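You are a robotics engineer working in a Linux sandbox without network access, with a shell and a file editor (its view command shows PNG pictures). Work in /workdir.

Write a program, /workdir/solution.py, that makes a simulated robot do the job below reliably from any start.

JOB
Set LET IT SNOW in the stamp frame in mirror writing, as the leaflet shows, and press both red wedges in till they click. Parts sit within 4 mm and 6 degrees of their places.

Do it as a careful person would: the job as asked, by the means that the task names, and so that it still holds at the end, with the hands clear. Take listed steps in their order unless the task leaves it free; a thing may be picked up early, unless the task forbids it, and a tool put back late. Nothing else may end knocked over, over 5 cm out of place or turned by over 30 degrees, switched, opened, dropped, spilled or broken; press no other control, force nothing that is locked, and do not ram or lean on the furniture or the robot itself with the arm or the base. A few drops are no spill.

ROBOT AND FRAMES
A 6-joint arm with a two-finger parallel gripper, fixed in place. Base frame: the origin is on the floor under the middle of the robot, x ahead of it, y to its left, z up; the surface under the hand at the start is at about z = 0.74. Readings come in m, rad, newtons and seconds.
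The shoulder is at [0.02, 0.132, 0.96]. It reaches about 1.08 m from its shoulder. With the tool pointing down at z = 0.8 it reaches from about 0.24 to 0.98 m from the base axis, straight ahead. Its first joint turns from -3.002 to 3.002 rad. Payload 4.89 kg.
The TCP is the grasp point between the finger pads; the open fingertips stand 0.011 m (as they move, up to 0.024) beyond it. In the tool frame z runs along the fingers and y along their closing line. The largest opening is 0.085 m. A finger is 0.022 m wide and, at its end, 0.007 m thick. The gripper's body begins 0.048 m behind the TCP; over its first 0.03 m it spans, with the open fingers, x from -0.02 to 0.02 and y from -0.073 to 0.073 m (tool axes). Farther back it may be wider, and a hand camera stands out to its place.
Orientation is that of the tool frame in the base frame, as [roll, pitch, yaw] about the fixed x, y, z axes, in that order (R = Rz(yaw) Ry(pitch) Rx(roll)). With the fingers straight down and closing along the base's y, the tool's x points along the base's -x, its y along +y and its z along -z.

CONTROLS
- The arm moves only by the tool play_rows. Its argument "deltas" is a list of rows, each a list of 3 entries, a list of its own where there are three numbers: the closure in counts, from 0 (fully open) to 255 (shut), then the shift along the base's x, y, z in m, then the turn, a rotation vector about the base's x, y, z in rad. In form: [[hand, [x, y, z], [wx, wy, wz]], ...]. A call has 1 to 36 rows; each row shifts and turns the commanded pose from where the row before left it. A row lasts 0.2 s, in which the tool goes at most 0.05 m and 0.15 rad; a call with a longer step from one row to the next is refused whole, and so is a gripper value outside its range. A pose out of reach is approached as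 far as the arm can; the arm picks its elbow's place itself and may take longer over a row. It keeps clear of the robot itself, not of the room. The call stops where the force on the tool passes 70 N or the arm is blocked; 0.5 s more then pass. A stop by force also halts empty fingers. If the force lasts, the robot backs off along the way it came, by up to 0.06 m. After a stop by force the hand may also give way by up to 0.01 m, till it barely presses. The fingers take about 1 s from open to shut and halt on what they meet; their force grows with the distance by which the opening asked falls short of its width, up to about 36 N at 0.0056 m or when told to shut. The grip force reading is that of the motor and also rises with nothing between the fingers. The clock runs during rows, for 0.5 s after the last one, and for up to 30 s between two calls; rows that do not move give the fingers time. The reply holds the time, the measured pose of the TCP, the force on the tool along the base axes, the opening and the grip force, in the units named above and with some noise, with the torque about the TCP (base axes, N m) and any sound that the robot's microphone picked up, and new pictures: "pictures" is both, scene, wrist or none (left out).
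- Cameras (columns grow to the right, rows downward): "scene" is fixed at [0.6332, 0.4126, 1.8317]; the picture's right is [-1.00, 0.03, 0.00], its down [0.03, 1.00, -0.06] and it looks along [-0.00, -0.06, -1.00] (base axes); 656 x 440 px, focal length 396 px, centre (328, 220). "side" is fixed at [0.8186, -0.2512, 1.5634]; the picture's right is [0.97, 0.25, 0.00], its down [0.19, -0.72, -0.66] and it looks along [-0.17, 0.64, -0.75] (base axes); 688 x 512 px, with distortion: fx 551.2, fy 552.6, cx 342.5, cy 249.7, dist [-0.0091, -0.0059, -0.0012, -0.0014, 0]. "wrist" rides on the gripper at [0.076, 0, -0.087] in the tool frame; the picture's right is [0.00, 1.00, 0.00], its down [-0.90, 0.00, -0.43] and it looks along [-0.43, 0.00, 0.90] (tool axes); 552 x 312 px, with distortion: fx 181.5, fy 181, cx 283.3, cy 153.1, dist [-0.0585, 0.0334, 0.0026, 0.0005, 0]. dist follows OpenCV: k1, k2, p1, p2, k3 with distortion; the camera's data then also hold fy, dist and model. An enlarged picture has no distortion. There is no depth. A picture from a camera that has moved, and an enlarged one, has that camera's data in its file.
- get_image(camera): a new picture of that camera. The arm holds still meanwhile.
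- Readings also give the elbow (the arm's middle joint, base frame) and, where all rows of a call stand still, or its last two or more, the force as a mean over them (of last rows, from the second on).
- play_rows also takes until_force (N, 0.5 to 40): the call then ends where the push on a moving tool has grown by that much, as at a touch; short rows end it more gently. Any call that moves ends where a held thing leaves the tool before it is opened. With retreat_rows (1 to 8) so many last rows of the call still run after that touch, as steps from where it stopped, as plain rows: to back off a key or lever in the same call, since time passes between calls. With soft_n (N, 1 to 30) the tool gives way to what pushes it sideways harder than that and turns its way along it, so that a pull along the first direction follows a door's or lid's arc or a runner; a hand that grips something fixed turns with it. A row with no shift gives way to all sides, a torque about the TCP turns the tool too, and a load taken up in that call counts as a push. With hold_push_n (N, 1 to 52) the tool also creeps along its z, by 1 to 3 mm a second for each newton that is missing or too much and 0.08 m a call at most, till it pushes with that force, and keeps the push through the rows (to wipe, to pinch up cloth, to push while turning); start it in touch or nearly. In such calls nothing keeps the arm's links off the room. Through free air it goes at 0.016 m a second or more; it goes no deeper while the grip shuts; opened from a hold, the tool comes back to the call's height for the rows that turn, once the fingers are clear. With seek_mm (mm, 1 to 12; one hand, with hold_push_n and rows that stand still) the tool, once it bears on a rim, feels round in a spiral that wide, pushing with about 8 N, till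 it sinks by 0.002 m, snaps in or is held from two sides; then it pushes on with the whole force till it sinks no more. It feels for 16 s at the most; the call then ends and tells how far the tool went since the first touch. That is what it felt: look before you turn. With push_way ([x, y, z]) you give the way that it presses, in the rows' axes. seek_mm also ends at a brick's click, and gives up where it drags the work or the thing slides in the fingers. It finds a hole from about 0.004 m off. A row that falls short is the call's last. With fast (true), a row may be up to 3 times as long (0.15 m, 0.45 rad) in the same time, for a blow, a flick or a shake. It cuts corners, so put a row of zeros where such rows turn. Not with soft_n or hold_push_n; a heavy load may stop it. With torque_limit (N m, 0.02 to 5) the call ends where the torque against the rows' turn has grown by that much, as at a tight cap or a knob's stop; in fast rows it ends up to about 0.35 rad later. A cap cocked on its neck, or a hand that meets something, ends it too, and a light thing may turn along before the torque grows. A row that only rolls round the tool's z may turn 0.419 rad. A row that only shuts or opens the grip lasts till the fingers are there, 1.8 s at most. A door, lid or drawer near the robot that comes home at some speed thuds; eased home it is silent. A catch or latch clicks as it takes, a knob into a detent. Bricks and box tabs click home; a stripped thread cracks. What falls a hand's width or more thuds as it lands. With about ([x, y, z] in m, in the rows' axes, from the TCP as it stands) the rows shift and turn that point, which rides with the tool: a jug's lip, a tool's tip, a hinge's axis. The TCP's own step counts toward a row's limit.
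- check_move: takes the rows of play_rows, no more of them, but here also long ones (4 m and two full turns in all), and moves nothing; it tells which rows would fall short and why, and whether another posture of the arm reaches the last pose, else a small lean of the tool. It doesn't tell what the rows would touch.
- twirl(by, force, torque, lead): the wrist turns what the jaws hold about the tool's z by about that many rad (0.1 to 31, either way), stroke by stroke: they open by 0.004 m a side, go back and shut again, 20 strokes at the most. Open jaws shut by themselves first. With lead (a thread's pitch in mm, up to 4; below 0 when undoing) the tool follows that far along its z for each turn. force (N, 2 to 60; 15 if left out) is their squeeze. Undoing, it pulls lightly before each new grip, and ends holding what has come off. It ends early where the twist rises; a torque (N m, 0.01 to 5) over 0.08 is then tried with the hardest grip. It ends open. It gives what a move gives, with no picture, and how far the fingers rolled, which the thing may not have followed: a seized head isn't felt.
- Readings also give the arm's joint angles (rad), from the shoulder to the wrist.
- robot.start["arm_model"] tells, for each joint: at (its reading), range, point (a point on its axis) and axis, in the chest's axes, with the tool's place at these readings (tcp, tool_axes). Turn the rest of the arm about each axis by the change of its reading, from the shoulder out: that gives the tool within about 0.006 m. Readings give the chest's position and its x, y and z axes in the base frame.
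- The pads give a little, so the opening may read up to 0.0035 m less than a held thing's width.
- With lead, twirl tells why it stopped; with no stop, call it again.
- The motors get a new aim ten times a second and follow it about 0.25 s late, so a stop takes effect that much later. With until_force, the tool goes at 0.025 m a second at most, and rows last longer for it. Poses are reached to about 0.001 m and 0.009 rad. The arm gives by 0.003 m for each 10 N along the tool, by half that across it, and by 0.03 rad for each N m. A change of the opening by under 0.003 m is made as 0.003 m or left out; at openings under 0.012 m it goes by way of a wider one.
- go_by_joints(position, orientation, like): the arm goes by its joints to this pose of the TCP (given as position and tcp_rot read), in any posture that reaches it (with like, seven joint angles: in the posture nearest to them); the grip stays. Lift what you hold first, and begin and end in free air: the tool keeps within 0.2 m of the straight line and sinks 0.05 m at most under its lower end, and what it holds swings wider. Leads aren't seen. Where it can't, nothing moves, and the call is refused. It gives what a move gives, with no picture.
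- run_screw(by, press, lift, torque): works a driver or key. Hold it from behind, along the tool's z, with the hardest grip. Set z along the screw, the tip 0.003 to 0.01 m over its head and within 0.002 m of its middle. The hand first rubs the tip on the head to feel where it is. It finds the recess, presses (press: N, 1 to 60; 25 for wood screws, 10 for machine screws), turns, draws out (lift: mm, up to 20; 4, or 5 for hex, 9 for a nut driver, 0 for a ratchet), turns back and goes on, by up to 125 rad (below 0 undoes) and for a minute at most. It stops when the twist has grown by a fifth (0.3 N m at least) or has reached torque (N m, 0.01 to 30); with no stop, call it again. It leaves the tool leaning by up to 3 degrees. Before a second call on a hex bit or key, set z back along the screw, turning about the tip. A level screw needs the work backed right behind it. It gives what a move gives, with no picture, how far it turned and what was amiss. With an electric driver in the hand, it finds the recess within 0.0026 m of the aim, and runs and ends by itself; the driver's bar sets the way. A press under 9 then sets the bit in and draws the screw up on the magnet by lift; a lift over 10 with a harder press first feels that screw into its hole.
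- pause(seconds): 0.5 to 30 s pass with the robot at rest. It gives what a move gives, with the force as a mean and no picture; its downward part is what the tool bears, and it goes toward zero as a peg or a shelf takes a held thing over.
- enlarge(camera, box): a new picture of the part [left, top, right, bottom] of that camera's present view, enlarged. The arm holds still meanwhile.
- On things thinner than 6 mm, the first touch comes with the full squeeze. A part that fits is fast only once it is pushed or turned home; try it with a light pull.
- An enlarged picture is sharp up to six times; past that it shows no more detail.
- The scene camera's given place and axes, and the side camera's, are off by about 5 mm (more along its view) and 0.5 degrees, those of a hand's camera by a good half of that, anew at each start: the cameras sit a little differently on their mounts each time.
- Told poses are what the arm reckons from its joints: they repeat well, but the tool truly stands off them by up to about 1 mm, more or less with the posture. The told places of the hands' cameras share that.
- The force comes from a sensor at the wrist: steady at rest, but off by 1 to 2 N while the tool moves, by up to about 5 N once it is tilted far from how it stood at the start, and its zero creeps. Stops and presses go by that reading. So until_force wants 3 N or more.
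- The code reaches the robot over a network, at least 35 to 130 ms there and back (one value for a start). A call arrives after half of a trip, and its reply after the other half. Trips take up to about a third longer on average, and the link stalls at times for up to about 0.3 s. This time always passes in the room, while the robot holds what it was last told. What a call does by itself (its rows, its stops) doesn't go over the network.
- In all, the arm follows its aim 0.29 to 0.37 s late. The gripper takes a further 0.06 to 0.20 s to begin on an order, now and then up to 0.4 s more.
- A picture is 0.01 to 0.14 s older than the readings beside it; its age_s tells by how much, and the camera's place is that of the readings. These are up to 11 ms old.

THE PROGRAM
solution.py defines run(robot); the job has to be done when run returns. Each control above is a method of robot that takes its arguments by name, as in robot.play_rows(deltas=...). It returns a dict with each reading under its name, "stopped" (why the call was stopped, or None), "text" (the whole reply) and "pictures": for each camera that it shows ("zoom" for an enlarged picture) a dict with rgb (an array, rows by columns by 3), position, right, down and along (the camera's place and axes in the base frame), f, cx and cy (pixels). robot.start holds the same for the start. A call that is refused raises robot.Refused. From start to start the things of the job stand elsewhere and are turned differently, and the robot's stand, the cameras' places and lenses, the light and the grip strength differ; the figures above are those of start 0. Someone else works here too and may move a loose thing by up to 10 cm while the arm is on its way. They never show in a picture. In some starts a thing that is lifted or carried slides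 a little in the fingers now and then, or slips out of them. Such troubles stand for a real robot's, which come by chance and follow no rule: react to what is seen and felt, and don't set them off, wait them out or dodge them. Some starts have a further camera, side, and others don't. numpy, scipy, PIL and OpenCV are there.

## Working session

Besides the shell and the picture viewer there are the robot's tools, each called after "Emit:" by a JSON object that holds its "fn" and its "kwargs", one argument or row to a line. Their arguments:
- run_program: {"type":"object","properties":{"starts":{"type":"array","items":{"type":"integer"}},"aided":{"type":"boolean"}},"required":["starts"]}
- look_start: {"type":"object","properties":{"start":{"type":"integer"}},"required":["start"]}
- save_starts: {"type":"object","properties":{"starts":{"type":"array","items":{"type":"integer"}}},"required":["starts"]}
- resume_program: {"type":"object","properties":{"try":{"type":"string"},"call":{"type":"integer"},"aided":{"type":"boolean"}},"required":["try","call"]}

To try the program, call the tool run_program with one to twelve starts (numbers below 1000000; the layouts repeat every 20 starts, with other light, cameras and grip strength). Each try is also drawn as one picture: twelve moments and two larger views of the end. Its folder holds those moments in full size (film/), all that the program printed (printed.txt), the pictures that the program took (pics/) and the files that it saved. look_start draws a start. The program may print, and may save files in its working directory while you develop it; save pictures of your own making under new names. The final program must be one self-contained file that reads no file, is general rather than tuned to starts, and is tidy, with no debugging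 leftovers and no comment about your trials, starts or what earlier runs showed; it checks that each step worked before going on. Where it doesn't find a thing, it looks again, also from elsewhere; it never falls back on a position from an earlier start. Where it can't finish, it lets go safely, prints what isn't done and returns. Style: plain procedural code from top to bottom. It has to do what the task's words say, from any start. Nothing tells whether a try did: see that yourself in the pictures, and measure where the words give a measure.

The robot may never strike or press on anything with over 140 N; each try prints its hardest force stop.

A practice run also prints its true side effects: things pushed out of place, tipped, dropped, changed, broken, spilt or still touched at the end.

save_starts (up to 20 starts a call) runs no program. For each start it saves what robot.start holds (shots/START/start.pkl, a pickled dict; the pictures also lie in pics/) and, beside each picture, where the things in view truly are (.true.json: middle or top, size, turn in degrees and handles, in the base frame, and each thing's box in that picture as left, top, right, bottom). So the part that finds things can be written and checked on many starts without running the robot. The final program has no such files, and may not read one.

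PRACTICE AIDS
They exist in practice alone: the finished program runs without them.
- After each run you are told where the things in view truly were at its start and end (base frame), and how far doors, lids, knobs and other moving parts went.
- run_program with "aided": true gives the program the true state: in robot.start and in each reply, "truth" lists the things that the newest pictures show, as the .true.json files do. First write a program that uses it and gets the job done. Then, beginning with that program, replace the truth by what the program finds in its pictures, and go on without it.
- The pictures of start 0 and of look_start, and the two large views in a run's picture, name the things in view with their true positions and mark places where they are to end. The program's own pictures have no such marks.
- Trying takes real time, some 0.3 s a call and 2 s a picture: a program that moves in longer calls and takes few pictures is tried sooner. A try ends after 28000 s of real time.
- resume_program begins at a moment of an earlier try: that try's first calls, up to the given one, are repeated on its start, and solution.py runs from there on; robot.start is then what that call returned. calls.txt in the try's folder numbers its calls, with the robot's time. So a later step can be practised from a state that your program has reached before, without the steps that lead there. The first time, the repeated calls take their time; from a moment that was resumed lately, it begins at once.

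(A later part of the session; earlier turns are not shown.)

Emit:
{"fn": "run_program", "kwargs": {
  "starts": [100,101,102,103,104,105,106,107,108,109,110,111]
}}

```text
start 100: the program ran to its end; ended at 818 s after 587 calls; force stops 0; side effects: none; picture: runs/046_start100/film.png
truly, at the start (base frame, m): stamp frame middle [0.642, 0.411, 0.749], turned 132.0 degrees; letter l stamp middle [0.482, 0.471, 0.759], turned -106.0 degrees; letter e stamp middle [0.843, 0.279, 0.759], turned -177.0 degrees; letter t stamp middle [0.371, 0.577, 0.759], turned 4.0 degrees; blank spacer middle [0.829, 0.205, 0.757], turned -161.0 degrees; letter i stamp middle [0.837, 0.407, 0.754], turned -48.0 degrees; letter t stamp middle [0.407, 0.611, 0.759], turned -127.0 degrees; snowflake stamp middle [0.534, 0.573, 0.759], turned -37.0 degrees; letter s stamp middle [0.871, 0.1, 0.759], turned -69.0 degrees; letter n stamp middle [0.438, 0.659, 0.759], turned -150.0 degrees; letter o stamp middle [0.823, 0.138, 0.759], turned 11.0 degrees; letter w stamp middle [0.454, 0.59, 0.759], turned -134.0 degrees; snowflake stamp middle [0.894, 0.146, 0.759], turned -152.0 degrees; spacing bar middle [0.51, 0.722, 0.752], turned 139.0 degrees; spacing bar middle [0.948, 0.258, 0.752], turned -44.0 degrees; locking wedge middle [0.617, 0.625, 0.753], turned -51.0 degrees
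truly, at the end (base frame, m): stamp frame middle [0.642, 0.411, 0.749], turned 132.0 degrees; letter l stamp middle [0.57, 0.428, 0.76], turned 132.0 degrees; letter e stamp middle [0.586, 0.41, 0.76], turned 132.0 degrees; letter t stamp middle [0.65, 0.339, 0.76], turned 132.0 degrees; blank spacer middle [0.618, 0.375, 0.758], turned 132.0 degrees; letter i stamp middle [0.634, 0.357, 0.76], turned -48.0 degrees; letter t stamp middle [0.602, 0.393, 0.76], turned 132.0 degrees; snowflake stamp middle [0.606, 0.46, 0.76], turned -48.0 degrees; letter s stamp middle [0.622, 0.442, 0.76], turned -48.0 degrees; letter n stamp middle [0.638, 0.424, 0.76], turned 132.0 degrees; letter o stamp middle [0.654, 0.407, 0.76], turned -48.0 degrees; letter w stamp middle [0.67, 0.389, 0.76], turned 132.0 degrees; snowflake stamp middle [0.687, 0.37, 0.76], turned 132.0 degrees; spacing bar middle [0.665, 0.43, 0.754], turned -48.0 degrees; spacing bar middle [0.628, 0.399, 0.754], turned -48.0 degrees; locking wedge middle [0.702, 0.416, 0.758], turned 132.0 degrees
Setback: the I slipped out of the fingers.
LET IT SNOW is set and both wedges have clicked.

start 101: the program ran to its end; ended at 721 s after 464 calls; force stops 0; side effects: none; picture: runs/046_start101/film.png
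truly, at the start (base frame, m): stamp frame middle [0.612, -0.171, 0.749], turned -62.0 degrees; letter l stamp middle [0.547, 0.061, 0.759], turned 11.0 degrees; letter e stamp middle [0.526, -0.384, 0.759], turned 175.0 degrees; letter t stamp middle [0.632, 0.178, 0.759], turned 84.0 degrees; blank spacer middle [0.639, -0.33, 0.757], turned -131.0 degrees; letter i stamp middle [0.559, -0.524, 0.759], turned -101.0 degrees; letter t stamp middle [0.578, 0.173, 0.759], turned 144.0 degrees; snowflake stamp middle [0.504, 0.086, 0.759], turned 89.0 degrees; letter s stamp middle [0.538, -0.48, 0.759], turned -102.0 degrees; letter n stamp middle [0.523, 0.162, 0.759], turned -106.0 degrees; letter o stamp middle [0.581, -0.369, 0.759], turned 62.0 degrees; letter w stamp middle [0.653, 0.129, 0.759], turned 76.0 degrees; snowflake stamp middle [0.52, -0.326, 0.759], turned -88.0 degrees; spacing bar middle [0.698, 0.125, 0.752], turned -92.0 degrees; spacing bar middle [0.699, -0.453, 0.752], turned -90.0 degrees; locking wedge middle [0.565, 0.111, 0.753], turned -36.0 degrees
truly, at the end (base frame, m): stamp frame middle [0.612, -0.171, 0.749], turned -62.0 degrees; letter l stamp middle [0.677, -0.205, 0.76], turned -62.0 degrees; letter e stamp middle [0.666, -0.184, 0.76], turned -62.0 degrees; letter t stamp middle [0.655, -0.163, 0.76], turned -62.0 degrees; blank spacer middle [0.643, -0.141, 0.758], turned -62.0 degrees; letter i stamp middle [0.632, -0.12, 0.76], turned -62.0 degrees; letter t stamp middle [0.62, -0.098, 0.76], turned -62.0 degrees; snowflake stamp middle [0.578, -0.121, 0.76], turned 118.0 degrees; letter s stamp middle [0.624, -0.207, 0.76], turned -62.0 degrees; letter n stamp middle [0.612, -0.185, 0.76], turned 118.0 degrees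; letter o stamp middle [0.601, -0.164, 0.76], turned 118.0 degrees; letter w stamp middle [0.59, -0.143, 0.76], turned -62.0 degrees; snowflake stamp middle [0.635, -0.228, 0.76], turned -62.0 degrees; spacing bar middle [0.627, -0.162, 0.754], turned 118.0 degrees; spacing bar middle [0.585, -0.185, 0.754], turned -62.0 degrees; locking wedge middle [0.552, -0.162, 0.758], turned -62.0 degrees
LET IT SNOW is set and both wedges have clicked.

start 102: the program ran to its end; ended at 747 s after 490 calls; force stops 0; side effects: none; picture: runs/046_start102/film.png
truly, at the start (base frame, m): stamp frame middle [0.561, 0.477, 0.749], turned -64.0 degrees; letter l stamp middle [0.399, 0.67, 0.759], turned -42.0 degrees; letter e stamp middle [0.85, 0.293, 0.759], turned 131.0 degrees; letter t stamp middle [0.301, 0.714, 0.759], turned 95.0 degrees; blank spacer middle [0.733, 0.246, 0.757], turned -117.0 degrees; letter i stamp middle [0.777, 0.335, 0.759], turned -90.0 degrees; letter t stamp middle [0.349, 0.693, 0.759], turned 120.0 degrees; snowflake stamp middle [0.386, 0.739, 0.759], turned -132.0 degrees; letter s stamp middle [0.84, 0.217, 0.759], turned -89.0 degrees; letter n stamp middle [0.451, 0.653, 0.759], turned -133.0 degrees; letter o stamp middle [0.801, 0.383, 0.759], turned 23.0 degrees; letter w stamp middle [0.43, 0.704, 0.759], turned -118.0 degrees; snowflake stamp middle [0.721, 0.312, 0.759], turned -59.0 degrees; spacing bar middle [0.485, 0.795, 0.752], turned -42.0 degrees; spacing bar middle [0.874, 0.383, 0.752], turned -39.0 degrees; locking wedge middle [0.352, 0.775, 0.753], turned 49.0 degrees
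truly, at the end (base frame, m): stamp frame middle [0.561, 0.477, 0.749], turned -64.0 degrees; letter l stamp middle [0.626, 0.44, 0.76], turned -64.0 degrees; letter e stamp middle [0.615, 0.462, 0.76], turned -64.0 degrees; letter t stamp middle [0.573, 0.549, 0.76], turned -64.0 degrees; blank spacer middle [0.594, 0.506, 0.758], turned -64.0 degrees; letter i stamp middle [0.583, 0.527, 0.76], turned -64.0 degrees; letter t stamp middle [0.604, 0.484, 0.76], turned -64.0 degrees; snowflake stamp middle [0.529, 0.529, 0.76], turned -64.0 degrees; letter s stamp middle [0.572, 0.44, 0.76], turned -64.0 degrees; letter n stamp middle [0.562, 0.462, 0.76], turned -64.0 degrees; letter o stamp middle [0.551, 0.484, 0.76], turned 116.0 degrees; letter w stamp middle [0.541, 0.505, 0.76], turned -64.0 degrees; snowflake stamp middle [0.582, 0.419, 0.76], turned -64.0 degrees; spacing bar middle [0.577, 0.485, 0.754], turned -64.0 degrees; spacing bar middle [0.534, 0.464, 0.754], turned 116.0 degrees; locking wedge middle [0.502, 0.488, 0.758], turned -64.0 degrees
Setback: the bar does not go down into its place.
LET IT SNOW is set and both wedges have clicked.

start 103: the program ran to its end; ended at 705 s after 425 calls; force stops 0; side effects: none; picture: runs/046_start103/film.png
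truly, at the start (base frame, m): stamp frame middle [0.623, 0.393, 0.749], turned 133.0 degrees; letter l stamp middle [0.393, 0.494, 0.759], turned 46.0 degrees; letter e stamp middle [0.842, 0.148, 0.759], turned -34.0 degrees; letter t stamp middle [0.309, 0.581, 0.759], turned 45.0 degrees; blank spacer middle [0.697, 0.14, 0.757], turned 138.0 degrees; letter i stamp middle [0.806, 0.113, 0.759], turned -131.0 degrees; letter t stamp middle [0.29, 0.487, 0.759], turned 125.0 degrees; snowflake stamp middle [0.43, 0.464, 0.759], turned -131.0 degrees; letter s stamp middle [0.788, 0.045, 0.759], turned 96.0 degrees; letter n stamp middle [0.351, 0.424, 0.759], turned -130.0 degrees; letter o stamp middle [0.7, 0.215, 0.759], turned 89.0 degrees; letter w stamp middle [0.368, 0.537, 0.759], turned -128.0 degrees; snowflake stamp middle [0.771, 0.218, 0.759], turned 128.0 degrees; spacing bar middle [0.432, 0.586, 0.752], turned -49.0 degrees; spacing bar middle [0.843, 0.233, 0.752], turned -37.0 degrees; locking wedge middle [0.475, 0.482, 0.753], turned 76.0 degrees
truly, at the end (base frame, m): stamp frame middle [0.623, 0.393, 0.749], turned 133.0 degrees; letter l stamp middle [0.551, 0.41, 0.76], turned 133.0 degrees; letter e stamp middle [0.567, 0.392, 0.76], turned 133.0 degrees; letter t stamp middle [0.633, 0.321, 0.76], turned 133.0 degrees; blank spacer middle [0.6, 0.357, 0.758], turned 133.0 degrees; letter i stamp middle [0.616, 0.339, 0.76], turned 133.0 degrees; letter t stamp middle [0.584, 0.375, 0.76], turned 133.0 degrees; snowflake stamp middle [0.586, 0.442, 0.76], turned 133.0 degrees; letter s stamp middle [0.602, 0.425, 0.76], turned 133.0 degrees; letter n stamp middle [0.619, 0.407, 0.76], turned 133.0 degrees; letter o stamp middle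 [0.635, 0.389, 0.76], turned -47.0 degrees; letter w stamp middle [0.651, 0.372, 0.76], turned 133.0 degrees; snowflake stamp middle [0.668, 0.354, 0.76], turned 133.0 degrees; spacing bar middle [0.646, 0.413, 0.754], turned 133.0 degrees; spacing bar middle [0.61, 0.381, 0.754], turned -47.0 degrees; locking wedge middle [0.635, 0.453, 0.758], turned 133.0 degrees
LET IT SNOW is set and both wedges have clicked.

start 104: the program ran to its end; ended at 626 s after 403 calls; force stops 0; side effects: none; picture: runs/046_start104/film.png
truly, at the start (base frame, m): stamp frame middle [0.641, 0.465, 0.749], turned -100.0 degrees; letter l stamp middle [0.388, 0.678, 0.759], turned 102.0 degrees; letter e stamp middle [0.831, 0.15, 0.759], turned -154.0 degrees; letter t stamp middle [0.487, 0.599, 0.759], turned -125.0 degrees; blank spacer middle [0.752, 0.198, 0.757], turned 137.0 degrees; letter i stamp middle [0.788, 0.256, 0.759], turned -38.0 degrees; letter t stamp middle [0.42, 0.719, 0.759], turned -3.0 degrees; snowflake stamp middle [0.496, 0.657, 0.759], turned 71.0 degrees; letter s stamp middle [0.731, 0.29, 0.759], turned -109.0 degrees; letter n stamp middle [0.332, 0.64, 0.759], turned 154.0 degrees; letter o stamp middle [0.782, 0.325, 0.759], turned -45.0 degrees; letter w stamp middle [0.449, 0.673, 0.759], turned 134.0 degrees; snowflake stamp middle [0.689, 0.249, 0.759], turned -177.0 degrees; spacing bar middle [0.48, 0.737, 0.752], turned -43.0 degrees; spacing bar middle [0.895, 0.301, 0.752], turned -48.0 degrees; locking wedge middle [0.555, 0.657, 0.757], turned 47.0 degrees
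truly, at the end (base frame, m): stamp frame middle [0.642, 0.465, 0.749], turned -100.0 degrees; letter l stamp middle [0.673, 0.398, 0.76], turned -100.0 degrees; letter e stamp middle [0.677, 0.421, 0.76], turned -100.0 degrees; letter t stamp middle [0.681, 0.445, 0.76], turned -100.0 degrees; blank spacer middle [0.685, 0.469, 0.758], turned -100.0 degrees; letter i stamp middle [0.689, 0.492, 0.76], turned 80.0 degrees; letter t stamp middle [0.693, 0.518, 0.76], turned -100.0 degrees; snowflake stamp middle [0.646, 0.526, 0.76], turned 80.0 degrees; letter s stamp middle [0.629, 0.429, 0.76], turned -100.0 degrees; letter n stamp middle [0.633, 0.453, 0.76], turned -100.0 degrees; letter o stamp middle [0.637, 0.477, 0.76], turned 80.0 degrees; letter w stamp middle [0.641, 0.5, 0.76], turned -100.0 degrees; snowflake stamp middle [0.625, 0.406, 0.76], turned -100.0 degrees; spacing bar middle [0.612, 0.47, 0.754], turned -100.0 degrees; spacing bar middle [0.659, 0.462, 0.754], turned 80.0 degrees; locking wedge middle [0.587, 0.438, 0.758], turned 80.0 degrees
LET IT SNOW is set and both wedges have clicked.

start 105: the program ran to its end; ended at 633 s after 421 calls; force stops 0; side effects: none; picture: runs/046_start105/film.png
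truly, at the start (base frame, m): stamp frame middle [0.668, 0.375, 0.749], turned -46.0 degrees; letter l stamp middle [0.384, 0.469, 0.759], turned 41.0 degrees; letter e stamp middle [0.865, 0.151, 0.759], turned 114.0 degrees; letter t stamp middle [0.426, 0.549, 0.759], turned 51.0 degrees; blank spacer middle [0.798, 0.218, 0.757], turned 137.0 degrees; letter i stamp middle [0.787, 0.173, 0.759], turned 47.0 degrees; letter t stamp middle [0.381, 0.537, 0.759], turned -49.0 degrees; snowflake stamp middle [0.439, 0.425, 0.759], turned -73.0 degrees; letter s stamp middle [0.859, 0.071, 0.759], turned -49.0 degrees; letter n stamp middle [0.489, 0.47, 0.759], turned -70.0 degrees; letter o stamp middle [0.829, 0.041, 0.759], turned -116.0 degrees; letter w stamp middle [0.473, 0.568, 0.759], turned 69.0 degrees; snowflake stamp middle [0.765, 0.1, 0.759], turned -46.0 degrees; spacing bar middle [0.523, 0.607, 0.752], turned -45.0 degrees; spacing bar middle [0.937, 0.203, 0.752], turned -44.0 degrees; locking wedge middle [0.595, 0.524, 0.757], turned 45.0 degrees
truly, at the end (base frame, m): stamp frame middle [0.668, 0.375, 0.749], turned -46.0 degrees; letter l stamp middle [0.74, 0.36, 0.76], turned -46.0 degrees; letter e stamp middle [0.724, 0.377, 0.76], turned -46.0 degrees; letter t stamp middle [0.707, 0.394, 0.76], turned -46.0 degrees; blank spacer middle [0.69, 0.412, 0.758], turned 134.0 degrees; letter i stamp middle [0.673, 0.429, 0.76], turned -46.0 degrees; letter t stamp middle [0.655, 0.447, 0.76], turned -46.0 degrees; snowflake stamp middle [0.706, 0.327, 0.76], turned -46.0 degrees; letter s stamp middle [0.689, 0.344, 0.76], turned -46.0 degrees; letter n stamp middle [0.673, 0.361, 0.76], turned 134.0 degrees; letter o stamp middle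 [0.656, 0.378, 0.76], turned 134.0 degrees; letter w stamp middle [0.639, 0.395, 0.76], turned -46.0 degrees; snowflake stamp middle [0.621, 0.413, 0.76], turned -46.0 degrees; spacing bar middle [0.68, 0.388, 0.754], turned -46.0 degrees; spacing bar middle [0.646, 0.353, 0.754], turned -46.0 degrees; locking wedge middle [0.608, 0.366, 0.758], turned -46.0 degrees
LET IT SNOW is set and both wedges have clicked.

start 106: the program ran to its end; ended at 668 s after 426 calls; force stops 0; side effects: none; picture: runs/046_start106/film.png
truly, at the start (base frame, m): stamp frame middle [0.638, 0.502, 0.749], turned -49.0 degrees; letter l stamp middle [0.523, 0.586, 0.754], turned 166.0 degrees; letter e stamp middle [0.843, 0.232, 0.759], turned 169.0 degrees; letter t stamp middle [0.375, 0.643, 0.759], turned 131.0 degrees; blank spacer middle [0.705, 0.251, 0.757], turned 58.0 degrees; letter i stamp middle [0.744, 0.318, 0.759], turned -54.0 degrees; letter t stamp middle [0.31, 0.678, 0.759], turned -48.0 degrees; snowflake stamp middle [0.445, 0.612, 0.759], turned -123.0 degrees; letter s stamp middle [0.784, 0.221, 0.759], turned -46.0 degrees; letter n stamp middle [0.368, 0.566, 0.759], turned -23.0 degrees; letter o stamp middle [0.736, 0.368, 0.759], turned -41.0 degrees; letter w stamp middle [0.371, 0.743, 0.759], turned 72.0 degrees; snowflake stamp middle [0.689, 0.338, 0.759], turned 161.0 degrees; spacing bar middle [0.453, 0.748, 0.752], turned -45.0 degrees; spacing bar middle [0.85, 0.351, 0.752], turned -45.0 degrees; locking wedge middle [0.55, 0.681, 0.753], turned 97.0 degrees
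truly, at the end (base frame, m): stamp frame middle [0.638, 0.502, 0.749], turned -49.0 degrees; letter l stamp middle [0.709, 0.483, 0.76], turned -49.0 degrees; letter e stamp middle [0.694, 0.501, 0.76], turned -49.0 degrees; letter t stamp middle [0.678, 0.519, 0.76], turned -49.0 degrees; blank spacer middle [0.663, 0.538, 0.758], turned -49.0 degrees; letter i stamp middle [0.647, 0.556, 0.76], turned -49.0 degrees; letter t stamp middle [0.63, 0.576, 0.76], turned -49.0 degrees; snowflake stamp middle [0.594, 0.544, 0.76], turned 131.0 degrees; letter s stamp middle [0.657, 0.47, 0.76], turned -49.0 degrees; letter n stamp middle [0.642, 0.488, 0.76], turned -49.0 degrees; letter o stamp middle [0.626, 0.506, 0.76], turned -49.0 degrees; letter w stamp middle [0.61, 0.525, 0.76], turned -49.0 degrees; snowflake stamp middle [0.673, 0.452, 0.76], turned 131.0 degrees; spacing bar middle [0.651, 0.514, 0.754], turned 131.0 degrees; spacing bar middle [0.615, 0.483, 0.754], turned -49.0 degrees; locking wedge middle [0.577, 0.498, 0.758], turned 130.0 degrees
LET IT SNOW is set and both wedges have clicked.

start 107: the program ran to its end; ended at 690 s after 443 calls; force stops 0; side effects: none; picture: runs/046_start107/film.png
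truly, at the start (base frame, m): stamp frame middle [0.663, 0.349, 0.749], turned -45.0 degrees; letter l stamp middle [0.391, 0.466, 0.759], turned -7.0 degrees; letter e stamp middle [0.75, 0.17, 0.759], turned -178.0 degrees; letter t stamp middle [0.431, 0.549, 0.759], turned -73.0 degrees; blank spacer middle [0.815, 0.164, 0.757], turned 129.0 degrees; letter i stamp middle [0.903, 0.192, 0.759], turned 103.0 degrees; letter t stamp middle [0.37, 0.55, 0.759], turned 34.0 degrees; snowflake stamp middle [0.513, 0.492, 0.759], turned -143.0 degrees; letter s stamp middle [0.813, 0.08, 0.759], turned 137.0 degrees; letter n stamp middle [0.557, 0.469, 0.759], turned 98.0 degrees; letter o stamp middle [0.736, 0.257, 0.754], turned 140.0 degrees; letter w stamp middle [0.645, 0.498, 0.754], turned 80.0 degrees; snowflake stamp middle [0.855, 0.028, 0.759], turned 61.0 degrees; spacing bar middle [0.479, 0.616, 0.752], turned -39.0 degrees; spacing bar middle [0.931, 0.23, 0.752], turned 144.0 degrees; locking wedge middle [0.592, 0.557, 0.753], turned 35.0 degrees
truly, at the end (base frame, m): stamp frame middle [0.663, 0.349, 0.749], turned -45.0 degrees; letter l stamp middle [0.736, 0.335, 0.76], turned -45.0 degrees; letter e stamp middle [0.719, 0.352, 0.76], turned -45.0 degrees; letter t stamp middle [0.702, 0.369, 0.76], turned -45.0 degrees; blank spacer middle [0.685, 0.386, 0.758], turned 135.0 degrees; letter i stamp middle [0.668, 0.403, 0.76], turned 135.0 degrees; letter t stamp middle [0.649, 0.421, 0.76], turned -45.0 degrees; snowflake stamp middle [0.702, 0.301, 0.76], turned -45.0 degrees; letter s stamp middle [0.685, 0.318, 0.76], turned 135.0 degrees; letter n stamp middle [0.668, 0.335, 0.76], turned -45.0 degrees; letter o stamp middle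 [0.651, 0.352, 0.76], turned 135.0 degrees; letter w stamp middle [0.633, 0.369, 0.76], turned -45.0 degrees; snowflake stamp middle [0.616, 0.387, 0.76], turned -45.0 degrees; spacing bar middle [0.675, 0.362, 0.754], turned -45.0 degrees; spacing bar middle [0.641, 0.327, 0.754], turned 135.0 degrees; locking wedge middle [0.603, 0.34, 0.758], turned -45.0 degrees
LET IT SNOW is set and both wedges have clicked.

start 108: the program ran to its end; ended at 819 s after 526 calls; force stops 0; side effects: none; picture: runs/046_start108/film.png
truly, at the start (base frame, m): stamp frame middle [0.489, 0.409, 0.749], turned -25.0 degrees; letter l stamp middle [0.339, 0.613, 0.759], turned -41.0 degrees; letter e stamp middle [0.807, 0.207, 0.759], turned 49.0 degrees; letter t stamp middle [0.307, 0.704, 0.759], turned 95.0 degrees; blank spacer middle [0.72, 0.245, 0.757], turned 85.0 degrees; letter i stamp middle [0.805, 0.268, 0.759], turned -10.0 degrees; letter t stamp middle [0.248, 0.657, 0.759], turned -7.0 degrees; snowflake stamp middle [0.427, 0.601, 0.759], turned -43.0 degrees; letter s stamp middle [0.749, 0.174, 0.759], turned -42.0 degrees; letter n stamp middle [0.486, 0.652, 0.759], turned -6.0 degrees; letter o stamp middle [0.664, 0.311, 0.759], turned 78.0 degrees; letter w stamp middle [0.365, 0.655, 0.759], turned -158.0 degrees; snowflake stamp middle [0.653, 0.252, 0.759], turned -44.0 degrees; spacing bar middle [0.413, 0.715, 0.752], turned -47.0 degrees; spacing bar middle [0.807, 0.321, 0.752], turned -40.0 degrees; locking wedge middle [0.546, 0.61, 0.748], turned -133.0 degrees
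truly, at the end (base frame, m): stamp frame middle [0.489, 0.409, 0.749], turned -25.0 degrees; letter l stamp middle [0.562, 0.422, 0.76], turned -25.0 degrees; letter e stamp middle [0.54, 0.432, 0.76], turned -25.0 degrees; letter t stamp middle [0.518, 0.442, 0.76], turned -25.0 degrees; blank spacer middle [0.497, 0.452, 0.758], turned -25.0 degrees; letter i stamp middle [0.475, 0.462, 0.76], turned -25.0 degrees; letter t stamp middle [0.452, 0.472, 0.76], turned -25.0 degrees; snowflake stamp middle [0.542, 0.378, 0.76], turned -25.0 degrees; letter s stamp middle [0.52, 0.388, 0.76], turned -25.0 degrees; letter n stamp middle [0.498, 0.398, 0.76], turned -25.0 degrees; letter o stamp middle [0.477, 0.408, 0.76], turned -25.0 degrees; letter w stamp middle [0.455, 0.418, 0.76], turned -25.0 degrees; snowflake stamp middle [0.432, 0.429, 0.76], turned -25.0 degrees; spacing bar middle [0.497, 0.425, 0.754], turned 155.0 degrees; spacing bar middle [0.477, 0.382, 0.754], turned -25.0 degrees; locking wedge middle [0.436, 0.38, 0.758], turned 156.0 degrees
Setback: the bar does not go down into its place.
LET IT SNOW is set and both wedges have clicked.

start 109: the program ran to its end; ended at 585 s after 401 calls; force stops 0; side effects: none; picture: runs/046_start109/film.png
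truly, at the start (base frame, m): stamp frame middle [0.646, 0.357, 0.749], turned -46.0 degrees; letter l stamp middle [0.442, 0.446, 0.759], turned -25.0 degrees; letter e stamp middle [0.862, 0.04, 0.759], turned 72.0 degrees; letter t stamp middle [0.354, 0.551, 0.759], turned -168.0 degrees; blank spacer middle [0.851, 0.133, 0.757], turned 39.0 degrees; letter i stamp middle [0.776, 0.138, 0.759], turned -102.0 degrees; letter t stamp middle [0.396, 0.395, 0.759], turned 71.0 degrees; snowflake stamp middle [0.327, 0.497, 0.759], turned 56.0 degrees; letter s stamp middle [0.746, 0.034, 0.759], turned 130.0 degrees; letter n stamp middle [0.468, 0.398, 0.759], turned -154.0 degrees; letter o stamp middle [0.708, 0.226, 0.754], turned -30.0 degrees; letter w stamp middle [0.474, 0.511, 0.759], turned -128.0 degrees; snowflake stamp middle [0.691, 0.096, 0.759], turned 60.0 degrees; spacing bar middle [0.496, 0.566, 0.752], turned -58.0 degrees; spacing bar middle [0.89, 0.151, 0.752], turned -50.0 degrees; locking wedge middle [0.554, 0.492, 0.757], turned 46.0 degrees
truly, at the end (base frame, m): stamp frame middle [0.646, 0.357, 0.749], turned -46.0 degrees; letter l stamp middle [0.719, 0.341, 0.76], turned -46.0 degrees; letter e stamp middle [0.702, 0.359, 0.76], turned -46.0 degrees; letter t stamp middle [0.635, 0.429, 0.76], turned -46.0 degrees; blank spacer middle [0.669, 0.394, 0.758], turned -46.0 degrees; letter i stamp middle [0.653, 0.411, 0.76], turned 134.0 degrees; letter t stamp middle [0.686, 0.376, 0.76], turned -46.0 degrees; snowflake stamp middle [0.6, 0.396, 0.76], turned -46.0 degrees; letter s stamp middle [0.668, 0.326, 0.76], turned 134.0 degrees; letter n stamp middle [0.651, 0.343, 0.76], turned 134.0 degrees; letter o stamp middle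 [0.634, 0.36, 0.76], turned -46.0 degrees; letter w stamp middle [0.618, 0.378, 0.76], turned -46.0 degrees; snowflake stamp middle [0.684, 0.308, 0.76], turned 134.0 degrees; spacing bar middle [0.659, 0.369, 0.754], turned 134.0 degrees; spacing bar middle [0.625, 0.336, 0.754], turned -46.0 degrees; locking wedge middle [0.636, 0.297, 0.758], turned -47.0 degrees
LET IT SNOW is set and both wedges have clicked.

start 110: the program ran to its end; ended at 1102 s after 747 calls; force stops 0; side effects: none; picture: runs/046_start110/film.png
truly, at the start (base frame, m): stamp frame middle [0.654, 0.419, 0.749], turned -41.0 degrees; letter l stamp middle [0.464, 0.564, 0.759], turned 74.0 degrees; letter e stamp middle [0.908, 0.207, 0.759], turned -174.0 degrees; letter t stamp middle [0.4, 0.644, 0.759], turned 110.0 degrees; blank spacer middle [0.793, 0.296, 0.757], turned 38.0 degrees; letter i stamp middle [0.949, 0.281, 0.759], turned -120.0 degrees; letter t stamp middle [0.349, 0.617, 0.759], turned 84.0 degrees; snowflake stamp middle [0.589, 0.64, 0.759], turned 132.0 degrees; letter s stamp middle [0.86, 0.112, 0.759], turned -71.0 degrees; letter n stamp middle [0.472, 0.492, 0.759], turned -138.0 degrees; letter o stamp middle [0.723, 0.312, 0.754], turned -52.0 degrees; letter w stamp middle [0.409, 0.522, 0.759], turned 37.0 degrees; snowflake stamp middle [0.881, 0.253, 0.759], turned -15.0 degrees; spacing bar middle [0.505, 0.723, 0.752], turned 131.0 degrees; spacing bar middle [0.855, 0.289, 0.752], turned -129.0 degrees; locking wedge middle [0.44, 0.618, 0.753], turned -126.0 degrees
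truly, at the end (base frame, m): stamp frame middle [0.655, 0.42, 0.749], turned -41.0 degrees; letter l stamp middle [0.729, 0.411, 0.76], turned -41.0 degrees; letter e stamp middle [0.71, 0.427, 0.76], turned -41.0 degrees; letter t stamp middle [0.692, 0.443, 0.76], turned -41.0 degrees; blank spacer middle [0.674, 0.459, 0.758], turned -41.0 degrees; letter i stamp middle [0.656, 0.475, 0.76], turned 139.0 degrees; letter t stamp middle [0.637, 0.491, 0.76], turned -41.0 degrees; snowflake stamp middle [0.697, 0.375, 0.76], turned 139.0 degrees; letter s stamp middle [0.679, 0.391, 0.76], turned -41.0 degrees; letter n stamp middle [0.661, 0.407, 0.76], turned 139.0 degrees; letter o stamp middle [0.643, 0.423, 0.76], turned -41.0 degrees; letter w stamp middle [0.624, 0.439, 0.76], turned -41.0 degrees; snowflake stamp middle [0.606, 0.455, 0.76], turned -41.0 degrees; spacing bar middle [0.666, 0.434, 0.754], turned -41.0 degrees; spacing bar middle [0.635, 0.398, 0.754], turned 139.0 degrees; locking wedge middle [0.596, 0.407, 0.758], turned 139.0 degrees
Setback: the bar did not come to lie between the fingers.
Setback: the wedge does not go down into its place.
Setback: the wedge does not go down into its place.
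LET IT SNOW is set and both wedges have clicked.

start 111: the program ran to its end; ended at 824 s after 496 calls; force stops 0; side effects: none; picture: runs/046_start111/film.png
truly, at the start (base frame, m): stamp frame middle [0.597, -0.217, 0.749], turned -92.0 degrees; letter l stamp middle [0.528, 0.047, 0.759], turned 1.0 degrees; letter e stamp middle [0.618, -0.573, 0.759], turned -33.0 degrees; letter t stamp middle [0.672, -0.081, 0.754], turned 87.0 degrees; blank spacer middle [0.506, -0.478, 0.757], turned -11.0 degrees; letter i stamp middle [0.647, -0.451, 0.759], turned 100.0 degrees; letter t stamp middle [0.577, 0.061, 0.759], turned -153.0 degrees; snowflake stamp middle [0.646, -0.01, 0.759], turned 4.0 degrees; letter s stamp middle [0.594, -0.442, 0.759], turned 105.0 degrees; letter n stamp middle [0.517, 0.147, 0.759], turned 49.0 degrees; letter o stamp middle [0.676, -0.336, 0.754], turned -135.0 degrees; letter w stamp middle [0.535, 0.004, 0.759], turned -91.0 degrees; snowflake stamp middle [0.576, -0.394, 0.759], turned 56.0 degrees; spacing bar middle [0.693, 0.085, 0.752], turned -90.0 degrees; spacing bar middle [0.699, -0.503, 0.752], turned -90.0 degrees; locking wedge middle [0.7, -0.021, 0.753], turned -141.0 degrees
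truly, at the end (base frame, m): stamp frame middle [0.597, -0.217, 0.749], turned -92.0 degrees; letter l stamp middle [0.637, -0.28, 0.76], turned -92.0 degrees; letter e stamp middle [0.638, -0.256, 0.76], turned -92.0 degrees; letter t stamp middle [0.639, -0.232, 0.76], turned -92.0 degrees; blank spacer middle [0.64, -0.208, 0.758], turned -92.0 degrees; letter i stamp middle [0.64, -0.183, 0.76], turned 88.0 degrees; letter t stamp middle [0.641, -0.159, 0.76], turned -92.0 degrees; snowflake stamp middle [0.593, -0.157, 0.76], turned -92.0 degrees; letter s stamp middle [0.59, -0.254, 0.76], turned 88.0 degrees; letter n stamp middle [0.591, -0.23, 0.76], turned -92.0 degrees; letter o stamp middle [0.592, -0.206, 0.76], turned 88.0 degrees; letter w stamp middle [0.592, -0.182, 0.76], turned -92.0 degrees; snowflake stamp middle [0.589, -0.278, 0.76], turned 88.0 degrees; spacing bar middle [0.615, -0.218, 0.754], turned -92.0 degrees; spacing bar middle [0.567, -0.216, 0.754], turned -92.0 degrees; locking wedge middle [0.547, -0.251, 0.758], turned 88.0 degrees
LET IT SNOW is set and both wedges have clicked.
```

```bash
cd /workdir && for s in 102 108 110; do echo == $s; grep -B16 -E '!!' runs/046_start$s/trace.txt | cut -c1-150; done
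```

```text
== 102
 265.5  plan 0.3s grip [-0.0 0.0 21.1 | -180.0 0.0 -180.0] cost 0.7 w 18 room 4.3 wrist -1.5 seat
 271.8   feel False short [ 0.2 -0.9 -0. ] F [ 0.2 -0.1  0. ] tips [-319.9   70.6    3.2]
 273.5  picked w 18.2 [0.1, -0.1, 0.0]
 277.6  frame #52 0.86 d [-0.3 0.2 0.0 | 0.0 0.0 0.2]
 277.6  load #53 0.84 d [ 0.1 -0.  -1.3] [-0.   0.3 -0. ] 
 282.0   feel True short [  0.3   0.3 -10.5] F [ 0.7  0.3 -0.9] held [-0.3 0.7 18.5 | -0.0 0.2 179.9]
 282.9  load #54 0.82 d [-0.1 -0.   0.1] [0. 1. 0.] 
 287.1   feel True short [-0.6 -0.5 -8.9] F [ 2.4 -0.3 -1.1] held [-0.3 1.5 16.9 | 0.0 0.2 -179.8]
 288.1  load #55 0.84 d [-0.1 -0.1 -0.5] [-0. -0. -0.] 
 293.0   feel True short [ 0.6  0.2 -2.5] F [-0.4 -0.  -0.4] held [0.5 0.8 10.5 | -0.1 0.1 -179.8]
 294.0  load #56 0.84 d [-0.1  0.1  0.1] [ 0.  -0.1  0. ] 
 298.1   feel True short [  0.1  -0.4 -10.7] F [ 0.1  0.4 -0.4] held [-2.2 1.4 18.7 | -0.1 -0.5 179.9]
 299.1  load #57 0.87 d [0.1 0.  0. ] [ 0.  -1.3  0. ] 
 302.9   feel True short [  1.    0.3 -12. ] F [-1.3  0.2 -0.9] held [1.0 0.7 20.0 | -0.0 0.0 179.9]
 303.9  load #58 0.86 d [0.2 0.  0. ] [ 0.  -0.2 -0. ] 
 307.8   feel True short [ -0.6   0.2 -11.7] F [ 0.2  0.1 -0.4] held [-2.9 0.8 19.7 | -0.0 -0.1 179.9]
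 308.7 !! fill Setback the bar does not go down into its place #58
== 108
 254.8  plan 0.4s grip [0.0 -0.0 21.1 | -180.0 0.0 -180.0] cost 0.7 w 18 room 4.3 wrist -1.4 seat
 261.4   feel False short [-0.7  0.7 -0. ] F [ 0.7  0.6 -0.1] tips [-195.3  245.6    3.2]
 263.2  picked w 18.1 [1.1, 0.4, -0.3]
 270.0  frame #52 0.91 d [0.0 0.1 0.0 | 0.0 0.0 0.1]
 270.0  load #53 0.94 d [ 1.5  0.2 -1. ] [0.  0.3 0. ] 
 274.2   feel True short [  0.7   0.4 -11.5] F [ 0.1  0.9 -0.5] held [-0.8 0.6 19.5 | -0.1 0.3 0.0]
 275.2  load #54 0.93 d [ 0.7  0.  -0.2] [ 0.  -0.2  0. ] 
 279.4   feel True short [ -0.6  -0.9 -11.5] F [ 0.4  1.5 -0.6] held [-0.3 1.8 19.5 | -0.1 -0.2 0.0]
 280.4  load #55 0.92 d [ 0.5  0.  -0.5] [-0.  -1.8  0. ] 
 284.4   feel True short [ -0.2   0.9 -11.7] F [ 1.   1.4 -0.5] held [1.3 0.1 19.7 | 0.0 -0.2 0.0]
 285.4  load #56 0.91 d [ 1.1 -0.   0.2] [-0.  -1.1 -0. ] 
 289.4   feel True short [ -0.1  -0.4 -12.6] F [ 1.6  0.8 -0.2] held [-1.9 1.5 20.6 | 0.2 0.1 0.0]
 290.3  load #57 0.92 d [-4.  -0.  -0.6] [ 0.  -0.3 -0. ] 
 294.1   feel True short [  0.   -0.4 -13. ] F [ 0.9  0.7 -0.7] held [1.9 1.3 21.0 | -0.2 0.2 0.1]
 295.1  load #58 0.90 d [ 0.1 -0.  -0.1] [-0.  -0.1  0. ] 
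 299.0   feel True short [  0.1   0.5 -12.8] F [ 1.2  1.1 -0.5] held [-3.5 0.6 20.8 | 0.2 -0.3 0.0]
 299.9 !! fill Setback the bar does not go down into its place #58
== 110
 463.0  plan 0.1s grip [-0.0 0.0 25.2 | -180.0 0.0 0.0] cost 0.7 w 30 room 10.5 wrist 0.4 seat
 465.7  inspect #83 snowflake 0.94 [881.5 252.4 757.2 | 0.0 0.0 -14.8] moved [1.7 1.4 0. ] 
 465.7  plan 0.1s grip [0.0 0.0 25.2 | 180.0 0.0 180.0] cost 0.7 w 30 room 10.5 wrist 0.4 seat
 471.8   feel False short [ 0.5 -0.4 -0.5] F [0.2 0.4 0.5] tips [280.3  22.9  12.8]
 473.6  picked w 30.1 [0.6, 0.6, 1.1]
 477.8  frame #84 0.86 d [-0.1 0.1 0.0 | 0.0 0.0 -0.1]
 477.8  load #85 0.98 d [ 0.2 -0.3 -0.1] [-0.  -0.1 -0. ] 
 483.1   feel False short [-0.2 -0.  -0.2] F [-0.   0.5  0.5] held [-59.9 -7.5 13.7 | -0.1 0.0 0.2]
 485.0   feel True short [-0.2  3.3 -0.4] F [-0.2 -0.6  0.6] held [-59.7 -5.8 13.9 | -0.1 0.0 0.2]
 490.7  seat snowflake #86 0.98/0.98 True snowflake [0.6 -0.0 0.0 | 0.0 0.0 179.9] 
 490.7 == fill bar [0.0 -30.0 7.5 | 0.0 0.0 0.0]
 490.7  plan 0.3s grip [0.9 0.0 25.9 | -90.0 35.0 0.0] cost 5.4 w 15 room 4.3 wrist -0.7 STAGE
 506.5  STRAY1 2.3s bar bar 0.78 [855.8 288.3 755.5 | -85.6 0.3 -129.3] 
 506.5  inspect #90 bar 0.69 [855.8 288.3 755.5 | -85.6 0.3 -129.3] moved [0.8 1.3 1.8] 
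 506.5  plan 0.3s grip [0.9 0.0 25.9 | 90.0 35.0 0.0] cost 5.4 w 15 room 4.9 wrist -0.7 STAGE
 519.6   feel False short [-1.   0.5 -0.4] F [ 1.1 -0.8  2.9] tips [238.7  32.4  11.8]
 523.1 !! pick Setback the bar did not come to lie between the fingers #90
--
 695.9  plan 0.1s grip [0.0 0.0 29.1 | 180.0 0.0 180.0] cost 1.1 w 16 room 16.5 wrist -0.2 seat
 706.7   feel False short [-0.2 -0.1  0.1] F [-0.1  0.4  1. ] tips [ -48.2 -204.4   10.8]
 708.5  picked w 15.7 [0.2, 0.5, 1.4]
 713.1  frame #156 0.92 d [-0.1 -0.4 0.0 | 0.0 0.0 -0.1]
 713.1  load #157 0.95 d [-0.4 -0.3  0.9] [-0. -0. -0.] 
 717.9   feel True short [ 0.1 -0.4 -5.4] F [-0.4  0.3  1.2] held [36.0 -47.7 18.9 | -0.1 -0.2 -0.1]
 718.9  load #158 0.91 d [ 0.2 -0.2 -0.2] [ 0.   0.2 -0. ] 
 723.7   feel True short [-0.  -0.  -5.6] F [-0.6  1.   1.5] held [35.0 -48.0 19.1 | -0.1 0.1 -0.1]
 724.7  load #159 0.89 d [-0.   0.1  0.1] [ 0.   0.1 -0. ] 
 729.6   feel True short [ 0.6  0.5 -5.7] F [-0.2  0.6  1.5] held [36.3 -48.5 19.2 | 0.0 0.2 0.3]
 730.6  load #160 0.91 d [ 0.  0. -0.] [0.  0.1 0. ] 
 735.5   feel True short [-0.3 -0.8 -5.4] F [-0.5  1.3  1.6] held [34.4 -47.1 18.9 | 0.3 -0.2 -0.1]
 736.5  load #161 0.90 d [ 0.  -0.  -0.1] [-0.  -0.2 -0. ] 
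 741.4   feel True short [ 0.5  0.3 -6. ] F [-0.2  1.1  1.6] held [37.4 -48.3 19.5 | -0.0 0.1 -0.1]
 742.4  load #162 0.92 d [-0.   0.1  0.1] [0.  0.1 0. ] 
 746.8   feel True short [-0.4  0.1 -9.7] F [0.  1.1 1.7] held [32.8 -48.1 23.2 | -0.0 0.2 -0.1]
 747.8 !! fill Setback the wedge does not go down into its place #162
--
 794.2  plan 0.1s grip [-0.0 0.0 27.5 | 180.0 0.0 90.0] cost 1.1 w 36 room 17.1 wrist 1.4 seat
 801.6   feel False short [-0.7 -0.1 -0.4] F [-0.3  0.9  0.6] tips [ -50.1 -203.9    9.7]
 803.4  picked w 36.0 [0.2, 0.8, 1.1]
 809.1  frame #200 0.76 d [0.1 0.4 0.0 | 0.0 0.0 -0.1]
 809.1  load #201 0.95 d [-0.7 -0.1  0.9] [-0.   0.5  0. ] 
 814.1   feel True short [ 0.1  0.5 -6.5] F [-0.4  1.   1.1] held [35.8 -48.5 20.0 | -0.1 -0.2 -179.9]
 815.1  load #202 0.94 d [-0.   0.   0.1] [ 0.  -0.1  0. ] 
 819.9   feel True short [-0.1 -0.3 -6.4] F [-0.4  0.9  1.1] held [35.1 -47.9 19.9 | 0.3 0.1 179.6]
 820.9  load #203 0.94 d [-0.   0.   0.1] [-0.  0.  0.] 
 825.8   feel True short [ 0.  -0.4 -6.3] F [-0.7  0.8  1.3] held [37.0 -47.5 19.8 | -0.2 0.1 -179.8]
 826.7  load #204 0.94 d [-0.1 -0.   0.2] [-0.  0. -0.] 
 831.6   feel True short [ 0.  -0.1 -5.7] F [-0.1  0.9  1.3] held [34.0 -47.9 19.2 | -0.2 0.1 -179.8]
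 832.6  load #205 0.95 d [ 0. -0. -0.] [0. 0. 0.] 
 837.6   feel True short [ 0.3 -0.1 -6.3] F [-0.3  0.7  1.5] held [37.7 -47.9 19.8 | -0.1 0.1 179.7]
 838.6  load #206 0.95 d [ 0.1  0.  -0.1] [ 0. -0.  0.] 
 843.2   feel True short [-1.   0.6 -7. ] F [0.3 0.3 0.8] held [33.3 -48.7 20.5 | 0.1 -0.3 -179.7]
 844.2 !! fill Setback the wedge does not go down into its place #206
```

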